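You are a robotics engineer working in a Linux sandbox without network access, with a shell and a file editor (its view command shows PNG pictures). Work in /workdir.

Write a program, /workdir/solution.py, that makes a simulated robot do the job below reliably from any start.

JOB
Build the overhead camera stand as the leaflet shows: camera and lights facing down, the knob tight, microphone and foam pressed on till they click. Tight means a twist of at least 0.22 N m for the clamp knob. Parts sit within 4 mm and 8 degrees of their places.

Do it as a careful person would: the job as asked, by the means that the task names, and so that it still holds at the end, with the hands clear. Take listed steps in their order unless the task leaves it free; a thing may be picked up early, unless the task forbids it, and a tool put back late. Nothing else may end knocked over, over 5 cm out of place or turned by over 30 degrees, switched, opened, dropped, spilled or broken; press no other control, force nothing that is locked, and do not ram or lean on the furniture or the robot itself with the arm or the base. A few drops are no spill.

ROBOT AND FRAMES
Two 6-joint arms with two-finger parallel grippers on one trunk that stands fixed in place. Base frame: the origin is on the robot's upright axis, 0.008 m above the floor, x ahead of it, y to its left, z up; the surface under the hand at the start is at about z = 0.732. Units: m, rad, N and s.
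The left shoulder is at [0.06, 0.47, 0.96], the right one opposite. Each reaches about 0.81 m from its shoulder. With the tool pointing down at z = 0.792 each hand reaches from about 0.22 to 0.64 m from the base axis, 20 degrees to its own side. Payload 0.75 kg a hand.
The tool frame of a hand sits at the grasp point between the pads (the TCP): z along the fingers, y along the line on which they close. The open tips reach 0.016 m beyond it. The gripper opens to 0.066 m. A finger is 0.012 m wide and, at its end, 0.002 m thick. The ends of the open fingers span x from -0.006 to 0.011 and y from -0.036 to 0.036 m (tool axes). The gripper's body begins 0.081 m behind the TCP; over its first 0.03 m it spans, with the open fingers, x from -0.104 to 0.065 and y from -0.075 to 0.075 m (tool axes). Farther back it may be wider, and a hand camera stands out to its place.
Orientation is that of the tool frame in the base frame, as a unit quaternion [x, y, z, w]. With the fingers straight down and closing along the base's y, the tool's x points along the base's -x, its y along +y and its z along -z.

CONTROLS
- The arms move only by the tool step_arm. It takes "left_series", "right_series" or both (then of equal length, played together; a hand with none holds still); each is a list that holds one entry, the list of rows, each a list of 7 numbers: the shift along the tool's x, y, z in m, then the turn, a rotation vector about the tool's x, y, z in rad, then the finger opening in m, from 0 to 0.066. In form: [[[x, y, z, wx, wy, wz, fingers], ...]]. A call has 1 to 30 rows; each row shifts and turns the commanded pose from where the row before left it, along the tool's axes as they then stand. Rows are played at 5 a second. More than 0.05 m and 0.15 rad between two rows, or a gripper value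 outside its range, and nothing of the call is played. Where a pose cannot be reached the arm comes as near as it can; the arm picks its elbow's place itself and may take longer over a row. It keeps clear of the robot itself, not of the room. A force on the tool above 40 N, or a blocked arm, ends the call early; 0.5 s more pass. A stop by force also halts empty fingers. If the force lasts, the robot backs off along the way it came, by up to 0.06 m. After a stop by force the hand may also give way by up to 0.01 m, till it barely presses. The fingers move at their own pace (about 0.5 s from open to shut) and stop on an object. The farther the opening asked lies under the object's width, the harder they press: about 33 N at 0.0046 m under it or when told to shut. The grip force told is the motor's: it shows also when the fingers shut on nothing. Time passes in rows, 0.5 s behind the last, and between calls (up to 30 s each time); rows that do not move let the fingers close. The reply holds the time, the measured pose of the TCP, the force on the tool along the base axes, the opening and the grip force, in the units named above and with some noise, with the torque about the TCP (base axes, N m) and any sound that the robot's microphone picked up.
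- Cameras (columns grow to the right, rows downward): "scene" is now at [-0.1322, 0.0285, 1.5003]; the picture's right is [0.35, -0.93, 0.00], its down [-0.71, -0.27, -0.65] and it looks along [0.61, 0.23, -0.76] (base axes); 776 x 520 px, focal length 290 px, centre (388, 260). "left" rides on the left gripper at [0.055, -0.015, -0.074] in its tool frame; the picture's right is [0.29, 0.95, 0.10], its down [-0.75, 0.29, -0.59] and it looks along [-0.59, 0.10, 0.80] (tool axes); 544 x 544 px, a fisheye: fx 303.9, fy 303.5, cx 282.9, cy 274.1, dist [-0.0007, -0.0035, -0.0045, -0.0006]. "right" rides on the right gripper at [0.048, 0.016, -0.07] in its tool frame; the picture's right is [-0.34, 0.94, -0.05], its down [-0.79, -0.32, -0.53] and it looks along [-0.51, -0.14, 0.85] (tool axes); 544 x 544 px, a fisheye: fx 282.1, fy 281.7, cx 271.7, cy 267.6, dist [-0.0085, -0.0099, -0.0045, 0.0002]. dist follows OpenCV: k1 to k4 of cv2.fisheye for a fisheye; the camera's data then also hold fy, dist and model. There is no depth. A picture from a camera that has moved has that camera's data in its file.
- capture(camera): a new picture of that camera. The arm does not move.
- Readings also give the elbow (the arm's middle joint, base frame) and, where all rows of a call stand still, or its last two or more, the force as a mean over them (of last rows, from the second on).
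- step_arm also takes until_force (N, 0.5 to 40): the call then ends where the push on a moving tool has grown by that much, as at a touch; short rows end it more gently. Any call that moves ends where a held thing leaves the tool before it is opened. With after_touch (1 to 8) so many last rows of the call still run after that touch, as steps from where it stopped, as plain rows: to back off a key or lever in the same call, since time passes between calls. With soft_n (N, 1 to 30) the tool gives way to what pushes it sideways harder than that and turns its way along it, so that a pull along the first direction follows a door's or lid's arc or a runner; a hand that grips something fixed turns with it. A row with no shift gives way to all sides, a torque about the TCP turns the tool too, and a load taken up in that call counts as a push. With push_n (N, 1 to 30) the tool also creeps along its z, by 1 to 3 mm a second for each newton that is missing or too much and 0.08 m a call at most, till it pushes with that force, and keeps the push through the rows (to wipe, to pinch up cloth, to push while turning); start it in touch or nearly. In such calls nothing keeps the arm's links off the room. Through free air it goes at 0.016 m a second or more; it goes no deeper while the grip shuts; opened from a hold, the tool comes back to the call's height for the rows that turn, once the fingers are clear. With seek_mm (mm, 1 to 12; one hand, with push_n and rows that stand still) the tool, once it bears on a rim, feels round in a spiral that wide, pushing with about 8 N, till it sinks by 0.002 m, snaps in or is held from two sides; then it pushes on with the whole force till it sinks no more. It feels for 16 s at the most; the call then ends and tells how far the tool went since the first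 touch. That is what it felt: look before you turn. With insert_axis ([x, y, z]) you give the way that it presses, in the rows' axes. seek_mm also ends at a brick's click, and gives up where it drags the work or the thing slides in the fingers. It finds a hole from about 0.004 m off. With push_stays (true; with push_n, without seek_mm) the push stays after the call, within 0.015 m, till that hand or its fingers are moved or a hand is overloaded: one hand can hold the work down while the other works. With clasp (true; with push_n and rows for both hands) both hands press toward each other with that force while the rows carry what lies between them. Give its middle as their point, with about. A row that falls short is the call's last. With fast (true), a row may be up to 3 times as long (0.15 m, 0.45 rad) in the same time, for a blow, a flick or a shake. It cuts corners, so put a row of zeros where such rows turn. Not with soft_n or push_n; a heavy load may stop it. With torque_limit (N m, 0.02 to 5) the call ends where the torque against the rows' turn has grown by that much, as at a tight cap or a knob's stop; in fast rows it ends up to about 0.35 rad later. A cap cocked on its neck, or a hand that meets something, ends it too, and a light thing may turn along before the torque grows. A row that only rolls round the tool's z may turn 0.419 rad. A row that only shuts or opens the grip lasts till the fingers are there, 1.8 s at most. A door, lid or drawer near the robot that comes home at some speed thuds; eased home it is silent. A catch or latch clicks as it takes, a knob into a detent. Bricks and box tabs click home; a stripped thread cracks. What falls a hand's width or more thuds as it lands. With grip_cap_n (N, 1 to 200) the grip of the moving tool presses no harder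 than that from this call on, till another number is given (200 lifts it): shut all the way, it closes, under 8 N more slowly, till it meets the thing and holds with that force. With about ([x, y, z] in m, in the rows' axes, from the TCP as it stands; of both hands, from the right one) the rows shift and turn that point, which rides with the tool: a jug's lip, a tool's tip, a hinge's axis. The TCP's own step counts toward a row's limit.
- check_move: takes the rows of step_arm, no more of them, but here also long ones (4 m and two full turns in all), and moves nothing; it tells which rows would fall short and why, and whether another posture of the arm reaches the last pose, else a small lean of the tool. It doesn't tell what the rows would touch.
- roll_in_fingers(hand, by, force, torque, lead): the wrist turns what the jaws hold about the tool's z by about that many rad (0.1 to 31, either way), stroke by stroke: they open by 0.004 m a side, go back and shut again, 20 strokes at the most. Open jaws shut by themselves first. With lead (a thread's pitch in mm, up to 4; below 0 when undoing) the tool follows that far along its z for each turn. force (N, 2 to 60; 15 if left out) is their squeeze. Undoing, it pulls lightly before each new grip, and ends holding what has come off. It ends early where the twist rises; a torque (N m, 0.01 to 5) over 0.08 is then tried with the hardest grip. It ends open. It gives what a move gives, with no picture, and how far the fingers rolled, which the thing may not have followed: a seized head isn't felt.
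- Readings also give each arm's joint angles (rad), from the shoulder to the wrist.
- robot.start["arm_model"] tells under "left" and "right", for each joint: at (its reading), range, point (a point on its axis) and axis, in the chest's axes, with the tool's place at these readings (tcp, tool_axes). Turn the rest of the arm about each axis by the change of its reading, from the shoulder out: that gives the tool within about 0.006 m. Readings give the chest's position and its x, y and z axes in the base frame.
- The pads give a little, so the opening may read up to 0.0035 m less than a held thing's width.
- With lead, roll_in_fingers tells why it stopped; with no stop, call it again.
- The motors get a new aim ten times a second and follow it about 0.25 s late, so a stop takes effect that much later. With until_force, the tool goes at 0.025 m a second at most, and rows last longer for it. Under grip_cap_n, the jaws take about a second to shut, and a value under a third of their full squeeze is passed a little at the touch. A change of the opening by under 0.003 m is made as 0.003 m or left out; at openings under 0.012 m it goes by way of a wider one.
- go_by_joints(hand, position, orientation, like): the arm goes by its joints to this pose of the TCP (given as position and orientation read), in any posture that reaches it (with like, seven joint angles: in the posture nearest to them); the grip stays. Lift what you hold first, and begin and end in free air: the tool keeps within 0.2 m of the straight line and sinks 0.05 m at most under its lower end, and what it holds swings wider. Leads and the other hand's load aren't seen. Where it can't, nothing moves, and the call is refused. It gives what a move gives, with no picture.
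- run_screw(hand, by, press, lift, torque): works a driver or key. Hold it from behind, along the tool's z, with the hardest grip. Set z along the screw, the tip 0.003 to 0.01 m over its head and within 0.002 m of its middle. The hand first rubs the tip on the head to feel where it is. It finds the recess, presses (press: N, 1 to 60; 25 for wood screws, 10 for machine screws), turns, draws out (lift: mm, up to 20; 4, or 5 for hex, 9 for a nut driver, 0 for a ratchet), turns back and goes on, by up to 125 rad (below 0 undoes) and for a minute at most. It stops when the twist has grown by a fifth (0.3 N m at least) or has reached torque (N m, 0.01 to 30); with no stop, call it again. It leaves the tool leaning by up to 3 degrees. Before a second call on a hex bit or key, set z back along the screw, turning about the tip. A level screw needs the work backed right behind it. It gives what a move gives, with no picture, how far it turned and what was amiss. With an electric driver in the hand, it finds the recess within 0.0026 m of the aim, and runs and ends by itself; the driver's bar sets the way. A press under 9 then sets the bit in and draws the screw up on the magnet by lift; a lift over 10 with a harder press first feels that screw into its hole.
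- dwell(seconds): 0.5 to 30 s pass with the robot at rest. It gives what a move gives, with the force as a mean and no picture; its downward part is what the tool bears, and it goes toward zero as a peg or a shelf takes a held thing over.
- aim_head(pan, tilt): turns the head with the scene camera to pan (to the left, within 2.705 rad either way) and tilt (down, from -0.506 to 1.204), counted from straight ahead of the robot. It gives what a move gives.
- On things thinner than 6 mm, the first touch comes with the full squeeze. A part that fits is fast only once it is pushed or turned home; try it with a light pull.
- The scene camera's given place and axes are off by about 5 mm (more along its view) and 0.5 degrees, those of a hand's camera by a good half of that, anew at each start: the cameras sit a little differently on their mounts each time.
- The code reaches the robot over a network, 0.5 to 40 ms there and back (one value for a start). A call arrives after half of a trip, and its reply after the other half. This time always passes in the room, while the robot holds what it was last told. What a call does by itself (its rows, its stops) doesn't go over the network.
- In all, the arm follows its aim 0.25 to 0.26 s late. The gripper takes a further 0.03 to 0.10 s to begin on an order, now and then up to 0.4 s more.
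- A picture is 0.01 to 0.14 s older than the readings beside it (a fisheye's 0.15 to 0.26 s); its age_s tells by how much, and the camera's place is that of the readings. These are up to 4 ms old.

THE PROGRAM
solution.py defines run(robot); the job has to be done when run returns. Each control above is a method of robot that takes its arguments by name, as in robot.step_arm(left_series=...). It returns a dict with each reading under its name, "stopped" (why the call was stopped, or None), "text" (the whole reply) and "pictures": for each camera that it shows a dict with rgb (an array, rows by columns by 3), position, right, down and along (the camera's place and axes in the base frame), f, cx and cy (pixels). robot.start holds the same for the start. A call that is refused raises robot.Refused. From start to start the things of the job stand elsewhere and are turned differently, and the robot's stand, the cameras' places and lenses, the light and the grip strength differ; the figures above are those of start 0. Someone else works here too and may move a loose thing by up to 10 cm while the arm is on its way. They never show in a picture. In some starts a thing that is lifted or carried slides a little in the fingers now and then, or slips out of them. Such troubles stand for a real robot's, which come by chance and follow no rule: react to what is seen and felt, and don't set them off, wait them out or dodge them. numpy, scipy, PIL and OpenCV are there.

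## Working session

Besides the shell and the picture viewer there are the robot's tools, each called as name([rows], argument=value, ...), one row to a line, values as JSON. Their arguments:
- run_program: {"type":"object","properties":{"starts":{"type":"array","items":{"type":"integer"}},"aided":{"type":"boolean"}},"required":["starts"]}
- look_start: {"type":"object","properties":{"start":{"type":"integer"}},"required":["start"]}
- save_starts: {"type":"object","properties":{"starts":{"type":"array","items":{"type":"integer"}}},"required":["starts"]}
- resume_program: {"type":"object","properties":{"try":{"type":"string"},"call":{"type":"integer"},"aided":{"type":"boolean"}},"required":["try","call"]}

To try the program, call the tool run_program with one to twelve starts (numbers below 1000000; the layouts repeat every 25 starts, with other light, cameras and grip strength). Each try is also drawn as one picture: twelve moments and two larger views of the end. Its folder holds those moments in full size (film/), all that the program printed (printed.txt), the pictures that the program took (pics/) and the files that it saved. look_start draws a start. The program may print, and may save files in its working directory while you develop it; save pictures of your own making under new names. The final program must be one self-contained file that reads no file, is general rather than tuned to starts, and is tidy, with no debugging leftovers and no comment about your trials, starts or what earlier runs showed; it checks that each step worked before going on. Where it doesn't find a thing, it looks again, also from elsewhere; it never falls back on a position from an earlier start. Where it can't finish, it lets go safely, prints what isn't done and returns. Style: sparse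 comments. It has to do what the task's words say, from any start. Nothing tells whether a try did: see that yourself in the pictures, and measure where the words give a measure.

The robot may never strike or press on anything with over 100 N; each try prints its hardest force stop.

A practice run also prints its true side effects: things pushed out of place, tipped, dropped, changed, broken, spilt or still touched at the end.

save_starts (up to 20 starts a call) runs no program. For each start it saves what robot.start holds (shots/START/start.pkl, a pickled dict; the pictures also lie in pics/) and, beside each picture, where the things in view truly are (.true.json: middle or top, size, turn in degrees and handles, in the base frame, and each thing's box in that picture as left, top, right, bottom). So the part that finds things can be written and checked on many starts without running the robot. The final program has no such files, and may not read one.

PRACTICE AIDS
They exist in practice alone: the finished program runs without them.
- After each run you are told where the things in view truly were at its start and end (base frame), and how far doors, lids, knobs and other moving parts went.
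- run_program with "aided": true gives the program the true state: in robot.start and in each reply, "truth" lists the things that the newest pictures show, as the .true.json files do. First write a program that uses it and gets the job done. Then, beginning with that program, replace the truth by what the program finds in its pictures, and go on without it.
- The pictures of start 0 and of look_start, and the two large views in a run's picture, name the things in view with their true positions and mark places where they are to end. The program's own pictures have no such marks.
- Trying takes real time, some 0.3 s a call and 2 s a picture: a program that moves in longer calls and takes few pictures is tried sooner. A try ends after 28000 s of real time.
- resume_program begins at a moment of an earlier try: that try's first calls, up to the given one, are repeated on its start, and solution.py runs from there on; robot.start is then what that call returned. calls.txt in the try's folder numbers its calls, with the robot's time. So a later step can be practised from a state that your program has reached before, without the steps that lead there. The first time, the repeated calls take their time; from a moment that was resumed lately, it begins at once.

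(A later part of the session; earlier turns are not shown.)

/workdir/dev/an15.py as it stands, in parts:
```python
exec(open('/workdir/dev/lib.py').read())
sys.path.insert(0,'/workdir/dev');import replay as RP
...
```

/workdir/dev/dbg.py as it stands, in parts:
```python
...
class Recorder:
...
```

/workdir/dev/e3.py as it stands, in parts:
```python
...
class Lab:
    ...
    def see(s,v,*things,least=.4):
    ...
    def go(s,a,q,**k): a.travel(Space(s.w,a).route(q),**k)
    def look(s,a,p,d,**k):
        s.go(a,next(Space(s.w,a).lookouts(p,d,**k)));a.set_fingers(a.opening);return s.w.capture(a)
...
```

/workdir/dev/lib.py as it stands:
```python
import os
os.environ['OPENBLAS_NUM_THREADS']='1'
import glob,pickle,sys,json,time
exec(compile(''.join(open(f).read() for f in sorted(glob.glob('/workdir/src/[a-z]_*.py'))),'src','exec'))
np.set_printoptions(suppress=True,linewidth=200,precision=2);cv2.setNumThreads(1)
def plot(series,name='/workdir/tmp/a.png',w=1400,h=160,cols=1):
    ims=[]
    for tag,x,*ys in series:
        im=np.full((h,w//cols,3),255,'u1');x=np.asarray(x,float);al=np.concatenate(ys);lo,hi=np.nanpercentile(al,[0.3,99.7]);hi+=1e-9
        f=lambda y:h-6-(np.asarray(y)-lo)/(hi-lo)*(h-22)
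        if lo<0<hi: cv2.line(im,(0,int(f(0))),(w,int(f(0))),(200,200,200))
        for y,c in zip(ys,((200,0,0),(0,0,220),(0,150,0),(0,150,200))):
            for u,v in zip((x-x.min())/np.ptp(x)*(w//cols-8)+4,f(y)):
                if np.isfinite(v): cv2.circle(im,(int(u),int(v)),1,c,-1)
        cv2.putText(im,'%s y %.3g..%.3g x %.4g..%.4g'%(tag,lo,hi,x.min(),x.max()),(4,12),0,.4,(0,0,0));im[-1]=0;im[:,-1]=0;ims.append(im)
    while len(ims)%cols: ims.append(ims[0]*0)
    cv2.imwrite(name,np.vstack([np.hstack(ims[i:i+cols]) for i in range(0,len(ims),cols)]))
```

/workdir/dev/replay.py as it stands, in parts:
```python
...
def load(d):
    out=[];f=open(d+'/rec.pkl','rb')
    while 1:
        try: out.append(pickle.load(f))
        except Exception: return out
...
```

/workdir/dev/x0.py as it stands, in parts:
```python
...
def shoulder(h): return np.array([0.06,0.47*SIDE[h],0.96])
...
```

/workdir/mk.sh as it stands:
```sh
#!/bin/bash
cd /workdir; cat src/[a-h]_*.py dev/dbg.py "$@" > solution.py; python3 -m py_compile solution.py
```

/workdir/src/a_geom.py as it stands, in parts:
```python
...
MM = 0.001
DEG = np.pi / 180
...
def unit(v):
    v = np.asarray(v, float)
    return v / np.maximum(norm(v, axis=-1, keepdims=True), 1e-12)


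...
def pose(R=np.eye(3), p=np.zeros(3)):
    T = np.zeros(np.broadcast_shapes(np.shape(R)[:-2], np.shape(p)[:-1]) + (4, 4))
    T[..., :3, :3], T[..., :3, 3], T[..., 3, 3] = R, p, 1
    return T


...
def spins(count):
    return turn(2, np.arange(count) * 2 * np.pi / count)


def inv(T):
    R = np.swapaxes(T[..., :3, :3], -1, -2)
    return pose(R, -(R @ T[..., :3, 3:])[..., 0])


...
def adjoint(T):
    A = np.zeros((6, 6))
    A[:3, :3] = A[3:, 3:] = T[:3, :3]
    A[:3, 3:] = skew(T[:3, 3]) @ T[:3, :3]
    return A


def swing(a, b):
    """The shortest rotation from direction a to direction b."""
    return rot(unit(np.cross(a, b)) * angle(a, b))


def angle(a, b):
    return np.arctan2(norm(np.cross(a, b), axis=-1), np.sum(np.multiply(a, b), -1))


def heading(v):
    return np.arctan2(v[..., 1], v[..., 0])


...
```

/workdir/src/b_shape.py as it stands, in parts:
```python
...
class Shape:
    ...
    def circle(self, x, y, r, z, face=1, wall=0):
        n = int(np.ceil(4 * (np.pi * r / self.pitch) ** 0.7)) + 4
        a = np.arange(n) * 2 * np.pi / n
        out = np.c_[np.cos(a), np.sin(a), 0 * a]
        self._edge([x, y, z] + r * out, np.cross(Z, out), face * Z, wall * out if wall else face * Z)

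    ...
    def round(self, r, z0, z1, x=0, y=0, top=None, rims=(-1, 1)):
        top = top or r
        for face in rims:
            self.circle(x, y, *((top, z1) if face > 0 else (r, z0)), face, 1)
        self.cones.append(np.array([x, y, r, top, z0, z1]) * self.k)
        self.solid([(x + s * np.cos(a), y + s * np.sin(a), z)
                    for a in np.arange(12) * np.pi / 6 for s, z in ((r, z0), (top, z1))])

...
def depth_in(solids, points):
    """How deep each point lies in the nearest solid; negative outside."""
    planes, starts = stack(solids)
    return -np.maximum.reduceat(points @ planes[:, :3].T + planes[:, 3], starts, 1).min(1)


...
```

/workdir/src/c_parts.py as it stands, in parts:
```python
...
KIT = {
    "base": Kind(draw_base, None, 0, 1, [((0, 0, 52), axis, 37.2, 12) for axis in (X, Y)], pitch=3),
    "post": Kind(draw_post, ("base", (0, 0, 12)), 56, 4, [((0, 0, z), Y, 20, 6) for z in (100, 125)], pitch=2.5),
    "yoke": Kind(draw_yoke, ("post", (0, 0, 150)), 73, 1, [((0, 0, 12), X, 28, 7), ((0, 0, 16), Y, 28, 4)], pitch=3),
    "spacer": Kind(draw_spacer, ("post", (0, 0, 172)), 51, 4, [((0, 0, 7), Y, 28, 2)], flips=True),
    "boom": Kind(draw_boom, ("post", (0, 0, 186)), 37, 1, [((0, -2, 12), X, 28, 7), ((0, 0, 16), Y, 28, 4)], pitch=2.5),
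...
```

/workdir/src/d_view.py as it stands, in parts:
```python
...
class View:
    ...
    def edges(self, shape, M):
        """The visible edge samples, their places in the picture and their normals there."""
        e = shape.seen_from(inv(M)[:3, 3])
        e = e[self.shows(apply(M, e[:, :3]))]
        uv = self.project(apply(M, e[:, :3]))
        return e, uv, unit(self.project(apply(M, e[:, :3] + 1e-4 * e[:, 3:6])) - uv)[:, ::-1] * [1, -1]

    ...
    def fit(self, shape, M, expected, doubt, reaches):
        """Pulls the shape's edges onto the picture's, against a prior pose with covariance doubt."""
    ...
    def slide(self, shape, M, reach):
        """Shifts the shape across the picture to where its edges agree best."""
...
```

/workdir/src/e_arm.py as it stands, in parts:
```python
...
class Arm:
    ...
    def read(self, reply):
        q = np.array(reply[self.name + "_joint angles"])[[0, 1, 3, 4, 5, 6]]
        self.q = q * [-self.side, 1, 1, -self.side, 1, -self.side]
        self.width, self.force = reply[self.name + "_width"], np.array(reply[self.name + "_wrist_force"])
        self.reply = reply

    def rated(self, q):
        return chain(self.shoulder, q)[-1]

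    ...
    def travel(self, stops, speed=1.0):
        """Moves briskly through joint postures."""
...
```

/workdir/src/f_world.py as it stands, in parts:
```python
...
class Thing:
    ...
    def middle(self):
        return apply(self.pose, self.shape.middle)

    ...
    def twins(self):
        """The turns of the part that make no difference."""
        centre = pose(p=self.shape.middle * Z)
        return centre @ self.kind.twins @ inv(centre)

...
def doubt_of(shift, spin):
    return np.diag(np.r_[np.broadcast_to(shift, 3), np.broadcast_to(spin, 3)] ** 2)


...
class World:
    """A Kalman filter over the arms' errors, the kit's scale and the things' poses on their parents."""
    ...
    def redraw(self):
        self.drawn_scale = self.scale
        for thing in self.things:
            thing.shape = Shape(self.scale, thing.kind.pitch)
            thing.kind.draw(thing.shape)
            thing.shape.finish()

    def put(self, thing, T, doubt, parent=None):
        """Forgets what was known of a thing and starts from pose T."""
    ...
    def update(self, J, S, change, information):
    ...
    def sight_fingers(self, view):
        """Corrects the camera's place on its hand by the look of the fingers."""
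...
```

View /workdir/tmp/a.png

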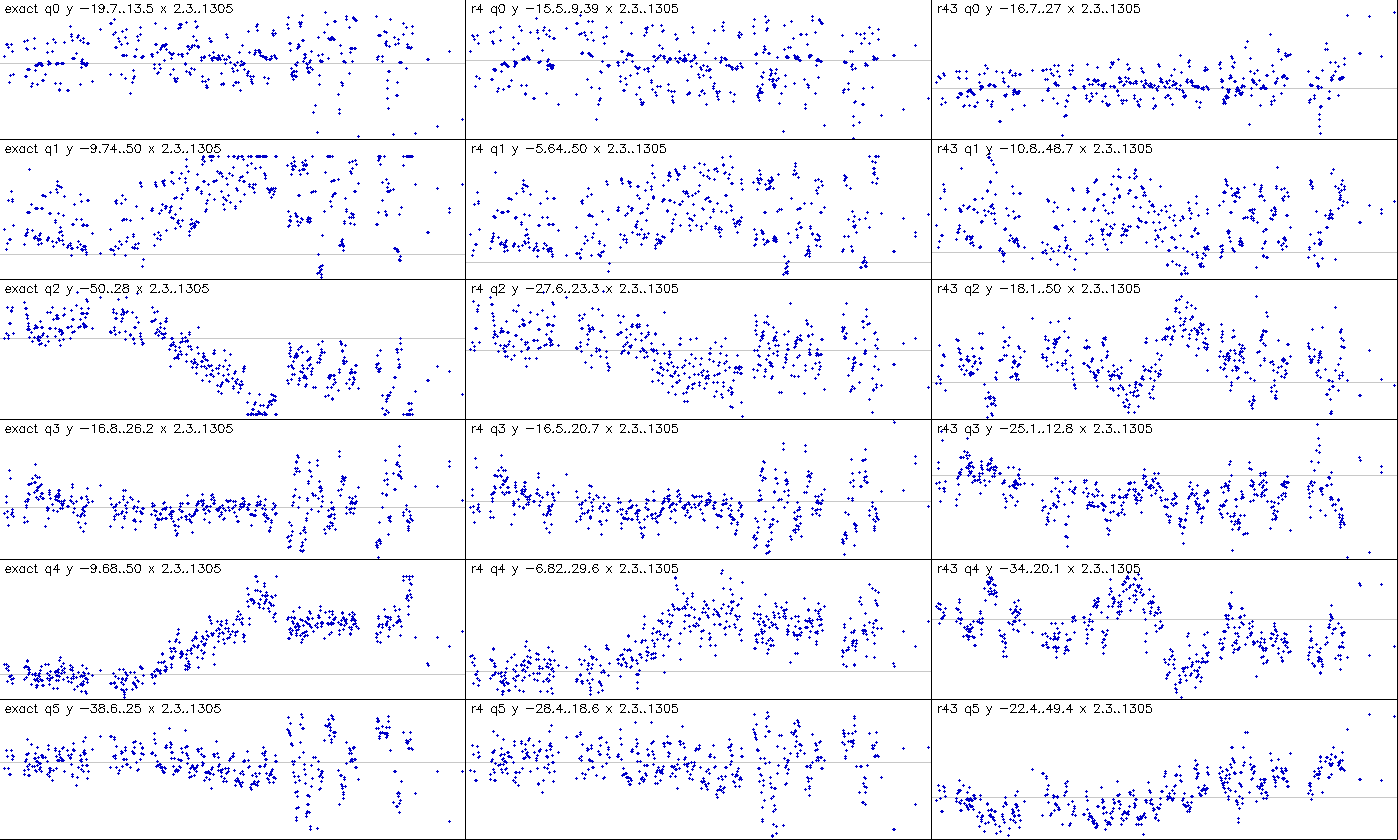

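```bash
cd /workdir && cat > dev/e7.py <<'E'
def run(robot):
    robot=Recorder(robot);s=Lab(robot);b=s.t['base'];V=[];cap=s.w.capture
    def capture(a):
        v=cap(a);v.tag=s.tag;v.width=a.width;V.append(v);return v
    s.w.capture=capture;z=s.w.table_height+.01
    for a in s.arms:
        s.tag='home';s.w.sight_fingers(s.w.capture(a));o=heading(b.middle-a.shoulder[:3,3]);s.tag='cal'
        for d,e,az in((.28,55,0),(.2,40,.6),(.22,70,-.8)): s.see(s.look(a,b.middle,d,elevation=e*DEG,bearing=o+az),b)
        s.tag='survey'
        for x,y in((.58,.1),(.55,.38),(.35,.4),(.35,.22)): s.see(s.look(a,np.array([x,b.middle[1]+a.side*y,z]),.26,elevation=70*DEG),b)
        for th in s.t.values():
            if th is not b and (th.middle[1]>0)==(a.side>0): s.tag=th.name;s.look(a,th.middle,.14+.7*th.shape.radius,elevation=55*DEG)
        s.go(a,a.home)
    sc=robot.capture(camera='scene')
    pickle.dump(dict(scale=s.w.scale,base=b.pose,truth=sc['truth'],scene=sc['pictures']['scene'],P=s.w.P,arms={a.name:dict(offsets=a.offsets,root=a.root,mount=a.mount) for a in s.arms},
        views=[dict(tag=v.tag,arm=v.arm.name,q=v.q,width=v.width,picture=dict(rgb=v.rgb,dist=v.lens,f=v.focal[0],fy=v.focal[1],cx=v.centre[0],cy=v.centre[1],position=v.rated[:3,3],right=v.rated[:3,0],down=v.rated[:3,1],along=v.rated[:3,2])) for v in V]),open('views.pkl','wb'))
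    robot.aim_head(pan=2.5,tilt=-.4)
    for a in s.arms: a.travel([a.home+[0,-.3,-.4,0,-1.2,0]])
E
./mk.sh dev/e3.py dev/e7.py
```

```text
(no output)
```

run_program(starts=[1,7,10,11,14,22,23,24,30,34], aided=true)

```text
start 1: the program ran to its end; ended at 106 s after 95 calls; force stops 0; side effects: none; picture: runs/016_start1/film.png
truly, at the start (base frame, m): stand base middle [0.455, 0.027, 0.789], turned 146.0 degrees; post middle [0.625, 0.028, 0.766], turned -36.0 degrees; lamp yoke middle [0.645, 0.285, 0.774], turned 71.0 degrees; spacer block middle [0.603, 0.391, 0.764], turned -67.0 degrees; boom middle [0.494, -0.14, 0.779], turned -89.0 degrees; washer middle [0.55, 0.261, 0.765], turned 79.0 degrees; counterweight middle [0.39, 0.239, 0.758], turned 79.0 degrees; camera middle [0.342, -0.145, 0.763], turned -68.0 degrees; puck light middle [0.528, 0.197, 0.77], turned 54.0 degrees; puck light middle [0.489, 0.257, 0.77], turned 109.0 degrees; spare battery middle [0.356, -0.26, 0.764], turned -50.0 degrees; clamp knob middle [0.369, 0.18, 0.759], turned -30.0 degrees; microphone middle [0.628, -0.346, 0.765], turned 105.0 degrees; foam windshield middle [0.552, -0.414, 0.761], turned 165.0 degrees; camera stand board middle [0.554, 0.035, 0.757], turned -98.0 degrees
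truly, at the end (base frame, m): stand base middle [0.455, 0.027, 0.789], turned 146.0 degrees; post middle [0.625, 0.028, 0.766], turned -36.0 degrees; lamp yoke middle [0.645, 0.285, 0.774], turned 71.0 degrees; washer middle [0.55, 0.261, 0.765], turned 79.0 degrees; counterweight middle [0.39, 0.239, 0.758], turned 79.0 degrees; puck light middle [0.528, 0.197, 0.77], turned 54.0 degrees; puck light middle [0.489, 0.257, 0.77], turned 109.0 degrees; clamp knob middle [0.369, 0.18, 0.759], turned -30.0 degrees; window sash middle [0.09, 0.771, 1.574], turned to 0.0 degrees (shut 0.0, open 80.0)
truly, parts that move: window sash turns from 0 (shut) to 80 (open) degrees: 0 at the start, 0 to 0 on the way, 0 at the end

start 7: the program ran to its end; ended at 111 s after 95 calls; force stops 0; side effects: none; picture: runs/016_start7/film.png
truly, at the start (base frame, m): stand base middle [0.4, 0.119, 0.777], turned -149.0 degrees; post middle [0.578, 0.11, 0.754], turned -63.0 degrees; lamp yoke middle [0.508, 0.451, 0.76], turned 111.0 degrees; spacer block middle [0.628, 0.393, 0.744], turned -159.0 degrees; boom middle [0.448, -0.048, 0.766], turned -88.0 degrees; washer middle [0.423, 0.336, 0.753], turned -116.0 degrees; counterweight middle [0.64, 0.162, 0.749], turned -82.0 degrees; camera middle [0.501, -0.288, 0.751], turned 40.0 degrees; puck light middle [0.383, 0.417, 0.758], turned -128.0 degrees; puck light middle [0.6, 0.302, 0.758], turned 11.0 degrees; spare battery middle [0.617, -0.117, 0.753], turned -35.0 degrees; clamp knob middle [0.361, 0.276, 0.754], turned -129.0 degrees; microphone middle [0.309, -0.088, 0.745], turned 146.0 degrees; foam windshield middle [0.36, -0.15, 0.756], turned -11.0 degrees; camera stand board middle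 [0.474, 0.116, 0.745], turned -86.0 degrees
truly, at the end (base frame, m): post middle [0.578, 0.11, 0.754], turned -63.0 degrees; lamp yoke middle [0.508, 0.451, 0.76], turned 111.0 degrees; spacer block middle [0.628, 0.393, 0.744], turned -159.0 degrees; counterweight middle [0.64, 0.162, 0.749], turned -82.0 degrees; puck light middle [0.6, 0.302, 0.758], turned 11.0 degrees

start 10: the program ran to its end; ended at 108 s after 95 calls; force stops 0; side effects: none; picture: runs/016_start10/film.png
truly, at the start (base frame, m): stand base middle [0.432, -0.025, 0.781], turned -175.0 degrees; post middle [0.592, -0.024, 0.759], turned -39.0 degrees; lamp yoke middle [0.658, 0.292, 0.763], turned -178.0 degrees; spacer block middle [0.476, 0.293, 0.756], turned -101.0 degrees; boom middle [0.484, -0.269, 0.768], turned 139.0 degrees; washer middle [0.477, 0.194, 0.757], turned -58.0 degrees; counterweight middle [0.404, 0.281, 0.758], turned 119.0 degrees; camera middle [0.408, -0.39, 0.763], turned 42.0 degrees; puck light middle [0.312, 0.141, 0.755], turned -123.0 degrees; puck light middle [0.331, 0.36, 0.755], turned -3.0 degrees; spare battery middle [0.623, -0.289, 0.758], turned 58.0 degrees; clamp knob middle [0.631, 0.079, 0.759], turned -120.0 degrees; microphone middle [0.401, -0.242, 0.758], turned -174.0 degrees; foam windshield middle [0.63, -0.182, 0.761], turned -73.0 degrees; camera stand board middle [0.504, -0.029, 0.75], turned -92.0 degrees
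truly, at the end (base frame, m): stand base middle [0.432, -0.025, 0.781], turned -175.0 degrees; post middle [0.592, -0.024, 0.759], turned -39.0 degrees; lamp yoke middle [0.658, 0.292, 0.763], turned -178.0 degrees; spacer block middle [0.476, 0.293, 0.756], turned -101.0 degrees; boom middle [0.484, -0.269, 0.768], turned 139.0 degrees; counterweight middle [0.404, 0.281, 0.758], turned 119.0 degrees; camera middle [0.408, -0.39, 0.763], turned 42.0 degrees; puck light middle [0.312, 0.141, 0.755], turned -123.0 degrees; puck light middle [0.331, 0.36, 0.755], turned -3.0 degrees; spare battery middle [0.623, -0.289, 0.758], turned 58.0 degrees; microphone middle [0.401, -0.242, 0.758], turned -174.0 degrees; foam windshield middle [0.63, -0.182, 0.761], turned -73.0 degrees; window sash middle [-0.002, 0.729, 1.566], turned to 0.0 degrees (shut 0.0, open 80.0)
truly, parts that move: window sash turns from 0 (shut) to 80 (open) degrees: 0 at the start, 0 to 0 on the way, 0 at the end

start 11: the program ran to its end; ended at 111 s after 95 calls; force stops 0; side effects: none; picture: runs/016_start11/film.png
truly, at the start (base frame, m): stand base middle [0.403, -0.009, 0.785], turned -97.0 degrees; post middle [0.542, -0.04, 0.762], turned -67.0 degrees; lamp yoke middle [0.56, 0.24, 0.77], turned -94.0 degrees; spacer block middle [0.444, -0.149, 0.759], turned 159.0 degrees; boom middle [0.37, -0.388, 0.768], turned -89.0 degrees; washer middle [0.439, 0.216, 0.76], turned 61.0 degrees; counterweight middle [0.374, 0.169, 0.761], turned -130.0 degrees; camera middle [0.566, -0.228, 0.766], turned -35.0 degrees; puck light middle [0.649, 0.248, 0.762], turned 64.0 degrees; puck light middle [0.446, 0.311, 0.766], turned 141.0 degrees; spare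 battery middle [0.59, -0.319, 0.761], turned -26.0 degrees; clamp knob middle [0.297, 0.14, 0.757], turned -86.0 degrees; microphone middle [0.404, -0.151, 0.761], turned 83.0 degrees; foam windshield middle [0.265, -0.135, 0.756], turned -93.0 degrees; camera stand board middle [0.46, -0.022, 0.752], turned -94.0 degrees
truly, at the end (base frame, m): stand base middle [0.403, -0.009, 0.785], turned -97.0 degrees; lamp yoke middle [0.56, 0.24, 0.77], turned -94.0 degrees; washer middle [0.439, 0.216, 0.76], turned 61.0 degrees; counterweight middle [0.374, 0.169, 0.761], turned -130.0 degrees; puck light middle [0.649, 0.248, 0.762], turned 64.0 degrees; puck light middle [0.389, 0.307, 0.766], turned 141.0 degrees; window sash middle [-0.007, 0.732, 1.569], turned to 0.0 degrees (shut 0.0, open 80.0)
truly, parts that move: window sash turns from 0 (shut) to 80 (open) degrees: 0 at the start, 0 to 0 on the way, 0 at the end

start 14: the program ran to its end; ended at 111 s after 95 calls; force stops 0; side effects: none; picture: runs/016_start14/film.png
truly, at the start (base frame, m): stand base middle [0.417, 0.077, 0.79], turned -82.0 degrees; post middle [0.564, 0.078, 0.767], turned -77.0 degrees; lamp yoke middle [0.578, 0.361, 0.773], turned -32.0 degrees; spacer block middle [0.389, 0.323, 0.764], turned -106.0 degrees; boom middle [0.388, -0.095, 0.778], turned -85.0 degrees; washer middle [0.432, 0.29, 0.765], turned 102.0 degrees; counterweight middle [0.278, 0.124, 0.758], turned 26.0 degrees; camera middle [0.401, -0.257, 0.771], turned 9.0 degrees; puck light middle [0.357, 0.207, 0.771], turned 99.0 degrees; puck light middle [0.28, 0.424, 0.768], turned 97.0 degrees; spare battery middle [0.569, -0.248, 0.766], turned 24.0 degrees; clamp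 knob middle [0.618, 0.197, 0.767], turned -141.0 degrees; microphone middle [0.494, -0.314, 0.766], turned 121.0 degrees; foam windshield middle [0.596, 0.019, 0.769], turned 13.0 degrees; camera stand board middle [0.461, 0.061, 0.757], turned -91.0 degrees
truly, at the end (base frame, m): stand base middle [0.417, 0.077, 0.79], turned -82.0 degrees; post middle [0.564, 0.078, 0.767], turned -77.0 degrees; lamp yoke middle [0.578, 0.361, 0.773], turned -32.0 degrees; spacer block middle [0.389, 0.323, 0.764], turned -106.0 degrees; boom middle [0.388, -0.095, 0.778], turned -85.0 degrees; washer middle [0.432, 0.29, 0.765], turned 102.0 degrees; counterweight middle [0.278, 0.124, 0.758], turned 26.0 degrees; puck light middle [0.28, 0.424, 0.768], turned 97.0 degrees; clamp knob middle [0.618, 0.197, 0.767], turned -141.0 degrees; microphone middle [0.494, -0.314, 0.766], turned 121.0 degrees; foam windshield middle [0.596, 0.019, 0.769], turned 13.0 degrees; window sash middle [-0.069, 0.76, 1.574], turned to 0.0 degrees (shut 0.0, open 80.0)
truly, parts that move: window sash turns from 0 (shut) to 80 (open) degrees: 0 at the start, 0 to 0 on the way, 0 at the end

start 22: the program ran to its end; ended at 111 s after 95 calls; force stops 0; side effects: none; picture: runs/016_start22/film.png
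truly, at the start (base frame, m): stand base middle [0.456, 0.103, 0.791], turned -1.0 degrees; post middle [0.585, 0.06, 0.767], turned -56.0 degrees; lamp yoke middle [0.606, 0.414, 0.774], turned 101.0 degrees; spacer block middle [0.344, 0.257, 0.761], turned -10.0 degrees; boom middle [0.488, -0.099, 0.78], turned -92.0 degrees; washer middle [0.48, 0.302, 0.766], turned 78.0 degrees; counterweight middle [0.491, 0.431, 0.766], turned 22.0 degrees; camera middle [0.324, -0.16, 0.767], turned 13.0 degrees; puck light middle [0.346, 0.329, 0.767], turned 93.0 degrees; puck light middle [0.335, 0.389, 0.763], turned -22.0 degrees; spare battery middle [0.434, -0.279, 0.766], turned -125.0 degrees; clamp knob middle [0.436, 0.347, 0.767], turned 115.0 degrees; microphone middle [0.615, -0.297, 0.766], turned -175.0 degrees; foam windshield middle [0.636, -0.138, 0.77], turned -91.0 degrees; camera stand board middle [0.506, 0.07, 0.758], turned -92.0 degrees
truly, at the end (base frame, m): stand base middle [0.456, 0.103, 0.791], turned -1.0 degrees; lamp yoke middle [0.606, 0.414, 0.774], turned 101.0 degrees; spacer block middle [0.344, 0.257, 0.761], turned -10.0 degrees; washer middle [0.48, 0.302, 0.766], turned 78.0 degrees; counterweight middle [0.491, 0.431, 0.766], turned 22.0 degrees; puck light middle [0.346, 0.329, 0.767], turned 93.0 degrees; puck light middle [0.335, 0.389, 0.763], turned -22.0 degrees; clamp knob middle [0.436, 0.347, 0.767], turned 115.0 degrees; window sash middle [0.009, 0.796, 1.575], turned to 0.0 degrees (shut 0.0, open 80.0)
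truly, parts that move: window sash turns from 0 (shut) to 80 (open) degrees: 0 at the start, 0 to 0 on the way, 0 at the end

start 23: the program ran to its end; ended at 108 s after 95 calls; force stops 0; side effects: none; picture: runs/016_start23/film.png
truly, at the start (base frame, m): stand base middle [0.392, 0.011, 0.773], turned -94.0 degrees; post middle [0.512, -0.025, 0.75], turned -63.0 degrees; lamp yoke middle [0.55, 0.246, 0.757], turned -96.0 degrees; spacer block middle [0.453, 0.16, 0.747], turned -99.0 degrees; boom middle [0.347, -0.217, 0.759], turned -71.0 degrees; washer middle [0.432, 0.222, 0.748], turned -102.0 degrees; counterweight middle [0.298, 0.276, 0.745], turned -2.0 degrees; camera middle [0.443, -0.389, 0.754], turned 134.0 degrees; puck light middle [0.425, 0.382, 0.753], turned -48.0 degrees; puck light middle [0.327, 0.189, 0.753], turned 41.0 degrees; spare battery middle [0.522, -0.321, 0.749], turned -1.0 degrees; clamp knob middle [0.619, 0.049, 0.744], turned -162.0 degrees; microphone middle [0.579, -0.123, 0.748], turned -94.0 degrees; foam windshield middle [0.618, -0.18, 0.744], turned -8.0 degrees; camera stand board middle [0.439, -0.01, 0.74], turned -96.0 degrees; camera stand leaflet middle [0.756, -0.056, 0.868], turned -101.0 degrees
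truly, at the end (base frame, m): stand base middle [0.392, 0.011, 0.773], turned -94.0 degrees; post middle [0.512, -0.025, 0.75], turned -63.0 degrees; lamp yoke middle [0.55, 0.246, 0.757], turned -96.0 degrees; spacer block middle [0.453, 0.16, 0.747], turned -99.0 degrees; boom middle [0.347, -0.217, 0.759], turned -71.0 degrees; washer middle [0.432, 0.222, 0.748], turned -102.0 degrees; counterweight middle [0.298, 0.276, 0.745], turned -2.0 degrees; puck light middle [0.425, 0.382, 0.753], turned -48.0 degrees; puck light middle [0.327, 0.189, 0.753], turned 41.0 degrees; spare battery middle [0.522, -0.321, 0.749], turned -1.0 degrees; clamp knob middle [0.619, 0.049, 0.744], turned -162.0 degrees

start 24: the program ran to its end; ended at 106 s after 95 calls; force stops 0; side effects: none; picture: runs/016_start24/film.png
truly, at the start (base frame, m): stand base middle [0.405, -0.081, 0.784], turned 78.0 degrees; post middle [0.551, -0.133, 0.76], turned 37.0 degrees; lamp yoke middle [0.58, 0.146, 0.768], turned -97.0 degrees; spacer block middle [0.445, -0.237, 0.757], turned 0.0 degrees; boom middle [0.562, -0.421, 0.766], turned 6.0 degrees; washer middle [0.46, 0.125, 0.759], turned 85.0 degrees; counterweight middle [0.416, 0.266, 0.759], turned 0.0 degrees; camera middle [0.308, -0.408, 0.767], turned -79.0 degrees; puck light middle [0.47, 0.272, 0.764], turned 165.0 degrees; puck light middle [0.679, 0.301, 0.757], turned 21.0 degrees; spare battery middle [0.456, -0.323, 0.759], turned 17.0 degrees; clamp knob middle [0.386, 0.188, 0.76], turned -118.0 degrees; microphone middle [0.384, -0.403, 0.759], turned 129.0 degrees; foam windshield middle [0.562, -0.3, 0.763], turned -139.0 degrees; camera stand board middle [0.467, -0.103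, 0.751], turned -97.0 degrees
truly, at the end (base frame, m): lamp yoke middle [0.58, 0.146, 0.768], turned -97.0 degrees; puck light middle [0.679, 0.301, 0.757], turned 21.0 degrees; window sash middle [0.055, 0.752, 1.568], turned to 0.0 degrees (shut 0.0, open 80.0)
truly, parts that move: window sash turns from 0 (shut) to 80 (open) degrees: 0 at the start, 0 to 0 on the way, 0 at the end

start 30: the program ran to its end; ended at 111 s after 95 calls; force stops 0; side effects: none; picture: runs/016_start30/film.png
truly, at the start (base frame, m): stand base middle [0.49, 0.02, 0.782], turned -95.0 degrees; post middle [0.639, 0.001, 0.76], turned 76.0 degrees; lamp yoke middle [0.638, 0.307, 0.766], turned -38.0 degrees; spacer block middle [0.376, 0.183, 0.749], turned -9.0 degrees; boom middle [0.476, -0.124, 0.769], turned 70.0 degrees; washer middle [0.527, 0.236, 0.758], turned 102.0 degrees; counterweight middle [0.504, 0.154, 0.759], turned -2.0 degrees; camera middle [0.586, -0.228, 0.764], turned 120.0 degrees; puck light middle [0.363, 0.091, 0.756], turned -23.0 degrees; puck light middle [0.391, 0.341, 0.756], turned 149.0 degrees; spare battery middle [0.345, -0.233, 0.755], turned 5.0 degrees; clamp knob middle [0.455, 0.227, 0.76], turned 50.0 degrees; microphone middle [0.528, -0.351, 0.758], turned -140.0 degrees; foam windshield middle [0.477, -0.259, 0.762], turned -39.0 degrees; camera stand board middle [0.54, 0.016, 0.751], turned -95.0 degrees
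truly, at the end (base frame, m): stand base middle [0.49, 0.02, 0.782], turned -95.0 degrees; lamp yoke middle [0.638, 0.307, 0.766], turned -38.0 degrees; spacer block middle [0.376, 0.183, 0.749], turned -9.0 degrees; washer middle [0.527, 0.236, 0.758], turned 102.0 degrees; puck light middle [0.363, 0.091, 0.756], turned -23.0 degrees; puck light middle [0.391, 0.341, 0.756], turned 149.0 degrees
truly, parts that move: window sash turns from 0 (shut) to 80 (open) degrees: 0 at the start, 0 to 0 on the way, 0 at the end

start 34: the program ran to its end; ended at 108 s after 95 calls; force stops 0; side effects: none; picture: runs/016_start34/film.png
truly, at the start (base frame, m): stand base middle [0.469, 0.001, 0.788], turned -96.0 degrees; post middle [0.614, -0.022, 0.766], turned -69.0 degrees; lamp yoke middle [0.615, 0.206, 0.773], turned -88.0 degrees; spacer block middle [0.437, 0.207, 0.763], turned 87.0 degrees; boom middle [0.568, -0.178, 0.777], turned 87.0 degrees; washer middle [0.512, 0.22, 0.764], turned 81.0 degrees; counterweight middle [0.375, 0.274, 0.757], turned -19.0 degrees; camera middle [0.422, -0.193, 0.771], turned -49.0 degrees; puck light middle [0.423, 0.418, 0.762], turned -9.0 degrees; puck light middle [0.376, 0.211, 0.762], turned 174.0 degrees; spare battery middle [0.445, -0.303, 0.765], turned -167.0 degrees; clamp knob middle [0.477, 0.389, 0.758], turned 59.0 degrees; microphone middle [0.346, -0.048, 0.757], turned -19.0 degrees; foam windshield middle [0.574, -0.368, 0.768], turned -174.0 degrees; camera stand board middle [0.521, -0.004, 0.757], turned -96.0 degrees
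truly, at the end (base frame, m): stand base middle [0.469, 0.001, 0.788], turned -96.0 degrees; post middle [0.614, -0.022, 0.766], turned -69.0 degrees; lamp yoke middle [0.615, 0.206, 0.773], turned -88.0 degrees; spacer block middle [0.437, 0.207, 0.763], turned 87.0 degrees; boom middle [0.568, -0.178, 0.777], turned 87.0 degrees; washer middle [0.512, 0.22, 0.764], turned 81.0 degrees; counterweight middle [0.375, 0.274, 0.757], turned -19.0 degrees; camera middle [0.422, -0.193, 0.771], turned -49.0 degrees; puck light middle [0.423, 0.418, 0.762], turned -9.0 degrees; puck light middle [0.376, 0.211, 0.762], turned 174.0 degrees; spare battery middle [0.445, -0.303, 0.765], turned -167.0 degrees; clamp knob middle [0.477, 0.389, 0.758], turned 59.0 degrees; microphone middle [0.346, -0.048, 0.757], turned -19.0 degrees; foam windshield middle [0.574, -0.368, 0.768], turned -174.0 degrees; window sash middle [0.083, 0.767, 1.573], turned to 0.0 degrees (shut 0.0, open 80.0)
truly, parts that move: window sash turns from 0 (shut) to 80 (open) degrees: 0 at the start, 0 to 0 on the way, 0 at the end
```

```bash
cd /workdir && cat > dev/data.py <<'E'
exec(open('/workdir/dev/lib.py').read())
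NAMES={'stand base':'base','post':'post','lamp yoke':'yoke','spacer block':'spacer','boom':'boom','washer':'washer','counterweight':'weight','camera':'camera','puck light':'puck','spare battery':'battery','clamp knob':'knob','microphone':'microphone','foam windshield':'foam'}
STARTS=[1,7,10,11,14,22,23,24,30,34]
def raw(st): return pickle.load(open('/workdir/runs/016_start%d/views.pkl'%st,'rb'))
def mont(ims,size,name='/workdir/tmp/a.png',tags=None,W=1500):
    ims=[cv2.resize(np.ascontiguousarray(i),size,interpolation=cv2.INTER_AREA) for i in ims];c=min(len(ims),W//size[0])
    for i,t in zip(ims,tags or []): cv2.putText(i,str(t),(3,13),0,.42,(255,255,0),1,cv2.LINE_AA)
    while len(ims)%c: ims.append(ims[0]*0)
    cv2.imwrite(name,np.vstack([np.hstack(ims[i:i+c]) for i in range(0,len(ims),c)])[...,::-1])
E
python3 - <<'E'
exec(open('/workdir/dev/data.py').read())
ims=[];tags=[]
for st in STARTS:
    d=raw(st);s=[v for v in d['views'] if v['tag']=='survey']
    ims+=[d['scene']['rgb'][80:360,240:520],s[3]['picture']['rgb'],s[4]['picture']['rgb']];tags+=[st]*3
mont(ims,(250,250),tags=tags)
E
```

```text
(no output)
```

View /workdir/tmp/a.png

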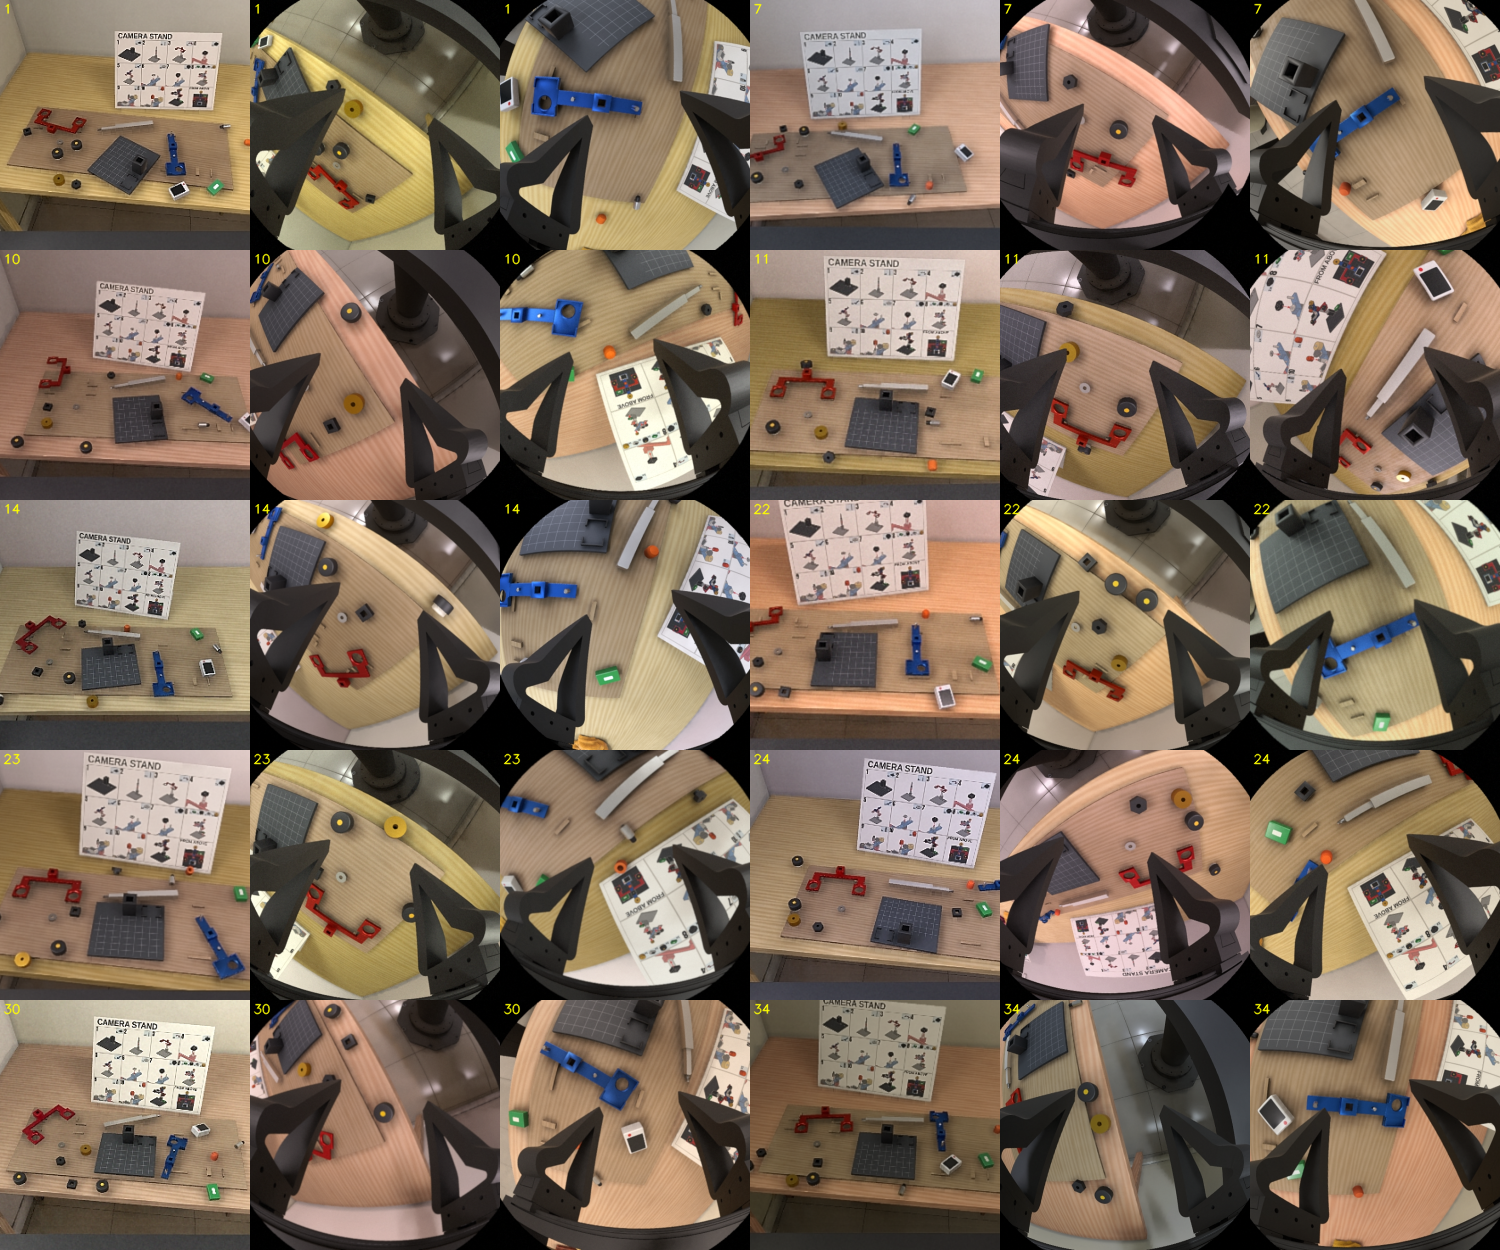

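```bash
cd /workdir && cat >> dev/data.py <<'E'
class FakeRobot:
    def __init__(s,st): s.start=pickle.load(open('/workdir/runs/016_start%d/rec.pkl'%st,'rb'))[2]
def setup(st):
    d=raw(st);r=FakeRobot(st);arms={n:Arm(r,n,k) for n,k in(('left',1),('right',-1))}
    T={n:Thing(n,KIT[n.rstrip('2')]) for n in list(KIT)+['puck2']};w=World(r,list(arms.values()),list(T.values()));w.scale=d['scale'];w.redraw()
    for n,a in arms.items(): a.__dict__.update(d['arms'][n]);a.q=a.home
    w.P[:49,:49]=d['P'][:49,:49];w.put(T['base'],d['base'],doubt_of(.001,.003));w.table_height=d['base'][2,3]-.008
    V=[]
    for v in d['views']:
        a=arms[v['arm']];a.q=v['q'];a.width=v['width'];x=View(v['picture'],a);x.tag=v['tag'];V.append(x);a.q=a.home
    tr={}
    for t in d['truth']:
        n=NAMES.get(t['name'],t['name']);tr[n+'2'*(n in tr)]=t
    off=T['base'].middle-tr['base']['centre']-1.2*MM*Z
    for t in tr.values():
        if 'centre' in t: t['at']=t['centre']+off
    return w,T,V,View(d['scene']),tr
def crop(v,items,size=150,pad=14):
    al=np.vstack(items);c=(al.min(0)+al.max(0))/2;r=np.ptp(al,axis=0).max()/2+pad;z=size/2/r
    im=cv2.warpAffine((255*(v.rgb/255.)**.75).astype('u1'),np.array([[z,0,size/2-z*c[0]],[0,z,size/2-z*c[1]]]),(size,size),flags=cv2.INTER_CUBIC)
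    for u in (al-c)*z+size/2: cv2.circle(im,(int(u[0]*16),int(u[1]*16)),4,(0,255,0),-1,cv2.LINE_AA,4)
    return im
E
cat > dev/an16.py <<'E'
exec(open('/workdir/dev/data.py').read())
def rests(th):
    sh=th.shape;com=np.average([c.mean(0) for c in sh.corners],0,[ConvexHull(c).volume for c in sh.corners]);pl=np.unique(ConvexHull(sh.points).equations.round(6),axis=0)
    h=-(pl[:,:3]@com+pl[:,3]);ok=(depth_in([pl],com+h[:,None]*pl[:,:3])>-1e-5)&(h<3*h.min());ups=[]
    for up in -pl[ok,:3][np.argsort(h[ok])]:
        if all(angle(th.twins[:,:3,:3]@up,u).min()>.2 for u in ups): ups.append(up)
    return ups
out=[];ims=[];tags=[]
for st in STARTS:
    w,T,V,sc,tr=setup(st);t0=time.time()
    for v in V:
        if v.tag not in T or v.tag not in tr: continue
        th=T[v.tag];c=tr[v.tag]['at'];v.blockers=v.fingers;Rs=[]
        if st==1: print(v.tag,np.array(rests(th)).round(2).tolist())
        for up in rests(th):
            R0=swing(unit(up+1e-6*X),Z);n=1 if abs(up[2])>.99 and not th.kind.sides else 30 if th.shape.radius<.05 else 90
            Rs+=[S[:3,:3]@R0 for S in spins(n)]
        ms=sorted((v.slide(th.shape,inv(v.pose)@pose(R,c-R@th.shape.middle),12) for R in Rs),key=lambda m:-m.score)[:6]
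        A=adjoint(pose(p=th.shape.middle));m=max((v.fit(th.shape,m.M,m.M,A@doubt_of(.004,.15)@A.T,r) for m in ms for r in((8,5,3,2),(4,3,2))),key=lambda m:m.score)
        out.append((st,v.tag,V.index(v),m.M,m.score));ims.append(crop(v,[v.edges(th.shape,m.M)[1]],115));tags.append('%d %.2f'%(st,m.score))
    print(st,time.time()-t0)
pickle.dump(out,open('/workdir/tmp/fits.pkl','wb'))
o=sorted(range(len(out)),key=lambda i:(out[i][0],out[i][1]))
mont([ims[i] for i in o],(115,115),tags=[tags[i] for i in o])
E
python3 dev/an16.py
```

```text
post [[1.0, -0.0, 0.0]]
yoke [[0.0, 0.0, 1.0], [-0.0, 0.17, -0.99]]
spacer [[0.0, 0.0, 1.0], [-0.0, 1.0, -0.0]]
washer [[-0.0, -0.0, 1.0]]
knob [[-0.0, 0.0, -1.0], [0.0, 0.0, 1.0], [0.7, -0.41, 0.58], [-0.0, -1.0, -0.0], [0.69, -0.19, 0.69], [0.69, 0.19, 0.69]]
puck [[0.0, -0.0, -1.0], [-0.0, -0.0, 1.0], [0.97, 0.26, -0.0], [0.62, -0.62, 0.48]]
weight [[0.0, -0.0, -1.0], [0.97, 0.26, 0.0]]
puck2 [[0.0, -0.0, -1.0], [-0.0, -0.0, 1.0], [0.97, 0.26, -0.0], [0.62, -0.62, 0.48]]
boom [[0.0, 0.0, 1.0], [-0.0, 0.1, -0.99]]
battery [[0.0, 0.0, 1.0], [-0.0, -0.0, -1.0], [-0.0, 1.0, -0.0], [1.0, -0.0, -0.0]]
camera [[-0.0, -0.0, -1.0], [0.27, -0.0, 0.96], [0.0, -0.0, 1.0], [-0.0, 1.0, -0.0], [-0.0, -1.0, -0.0], [0.0, 0.71, 0.71], [0.0, -0.71, 0.71], [-1.0, -0.0, -0.0], [-0.86, 0.0, 0.51], [1.0, -0.0, -0.0]]
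microphone [[0.97, 0.26, -0.0], [-0.0, -0.0, 1.0], [0.0, -0.0, -1.0]]
foam [[0.97, 0.26, -0.0], [-0.0, -0.0, 1.0], [0.0, -0.0, -1.0]]
1 3.1315534114837646
7 3.0218334197998047
10 3.047436475753784
11 3.0153050422668457
14 3.0512115955352783
22 3.174334764480591
23 3.3933141231536865
24 3.2809910774230957
30 3.0637881755828857
34 3.0492043495178223
```

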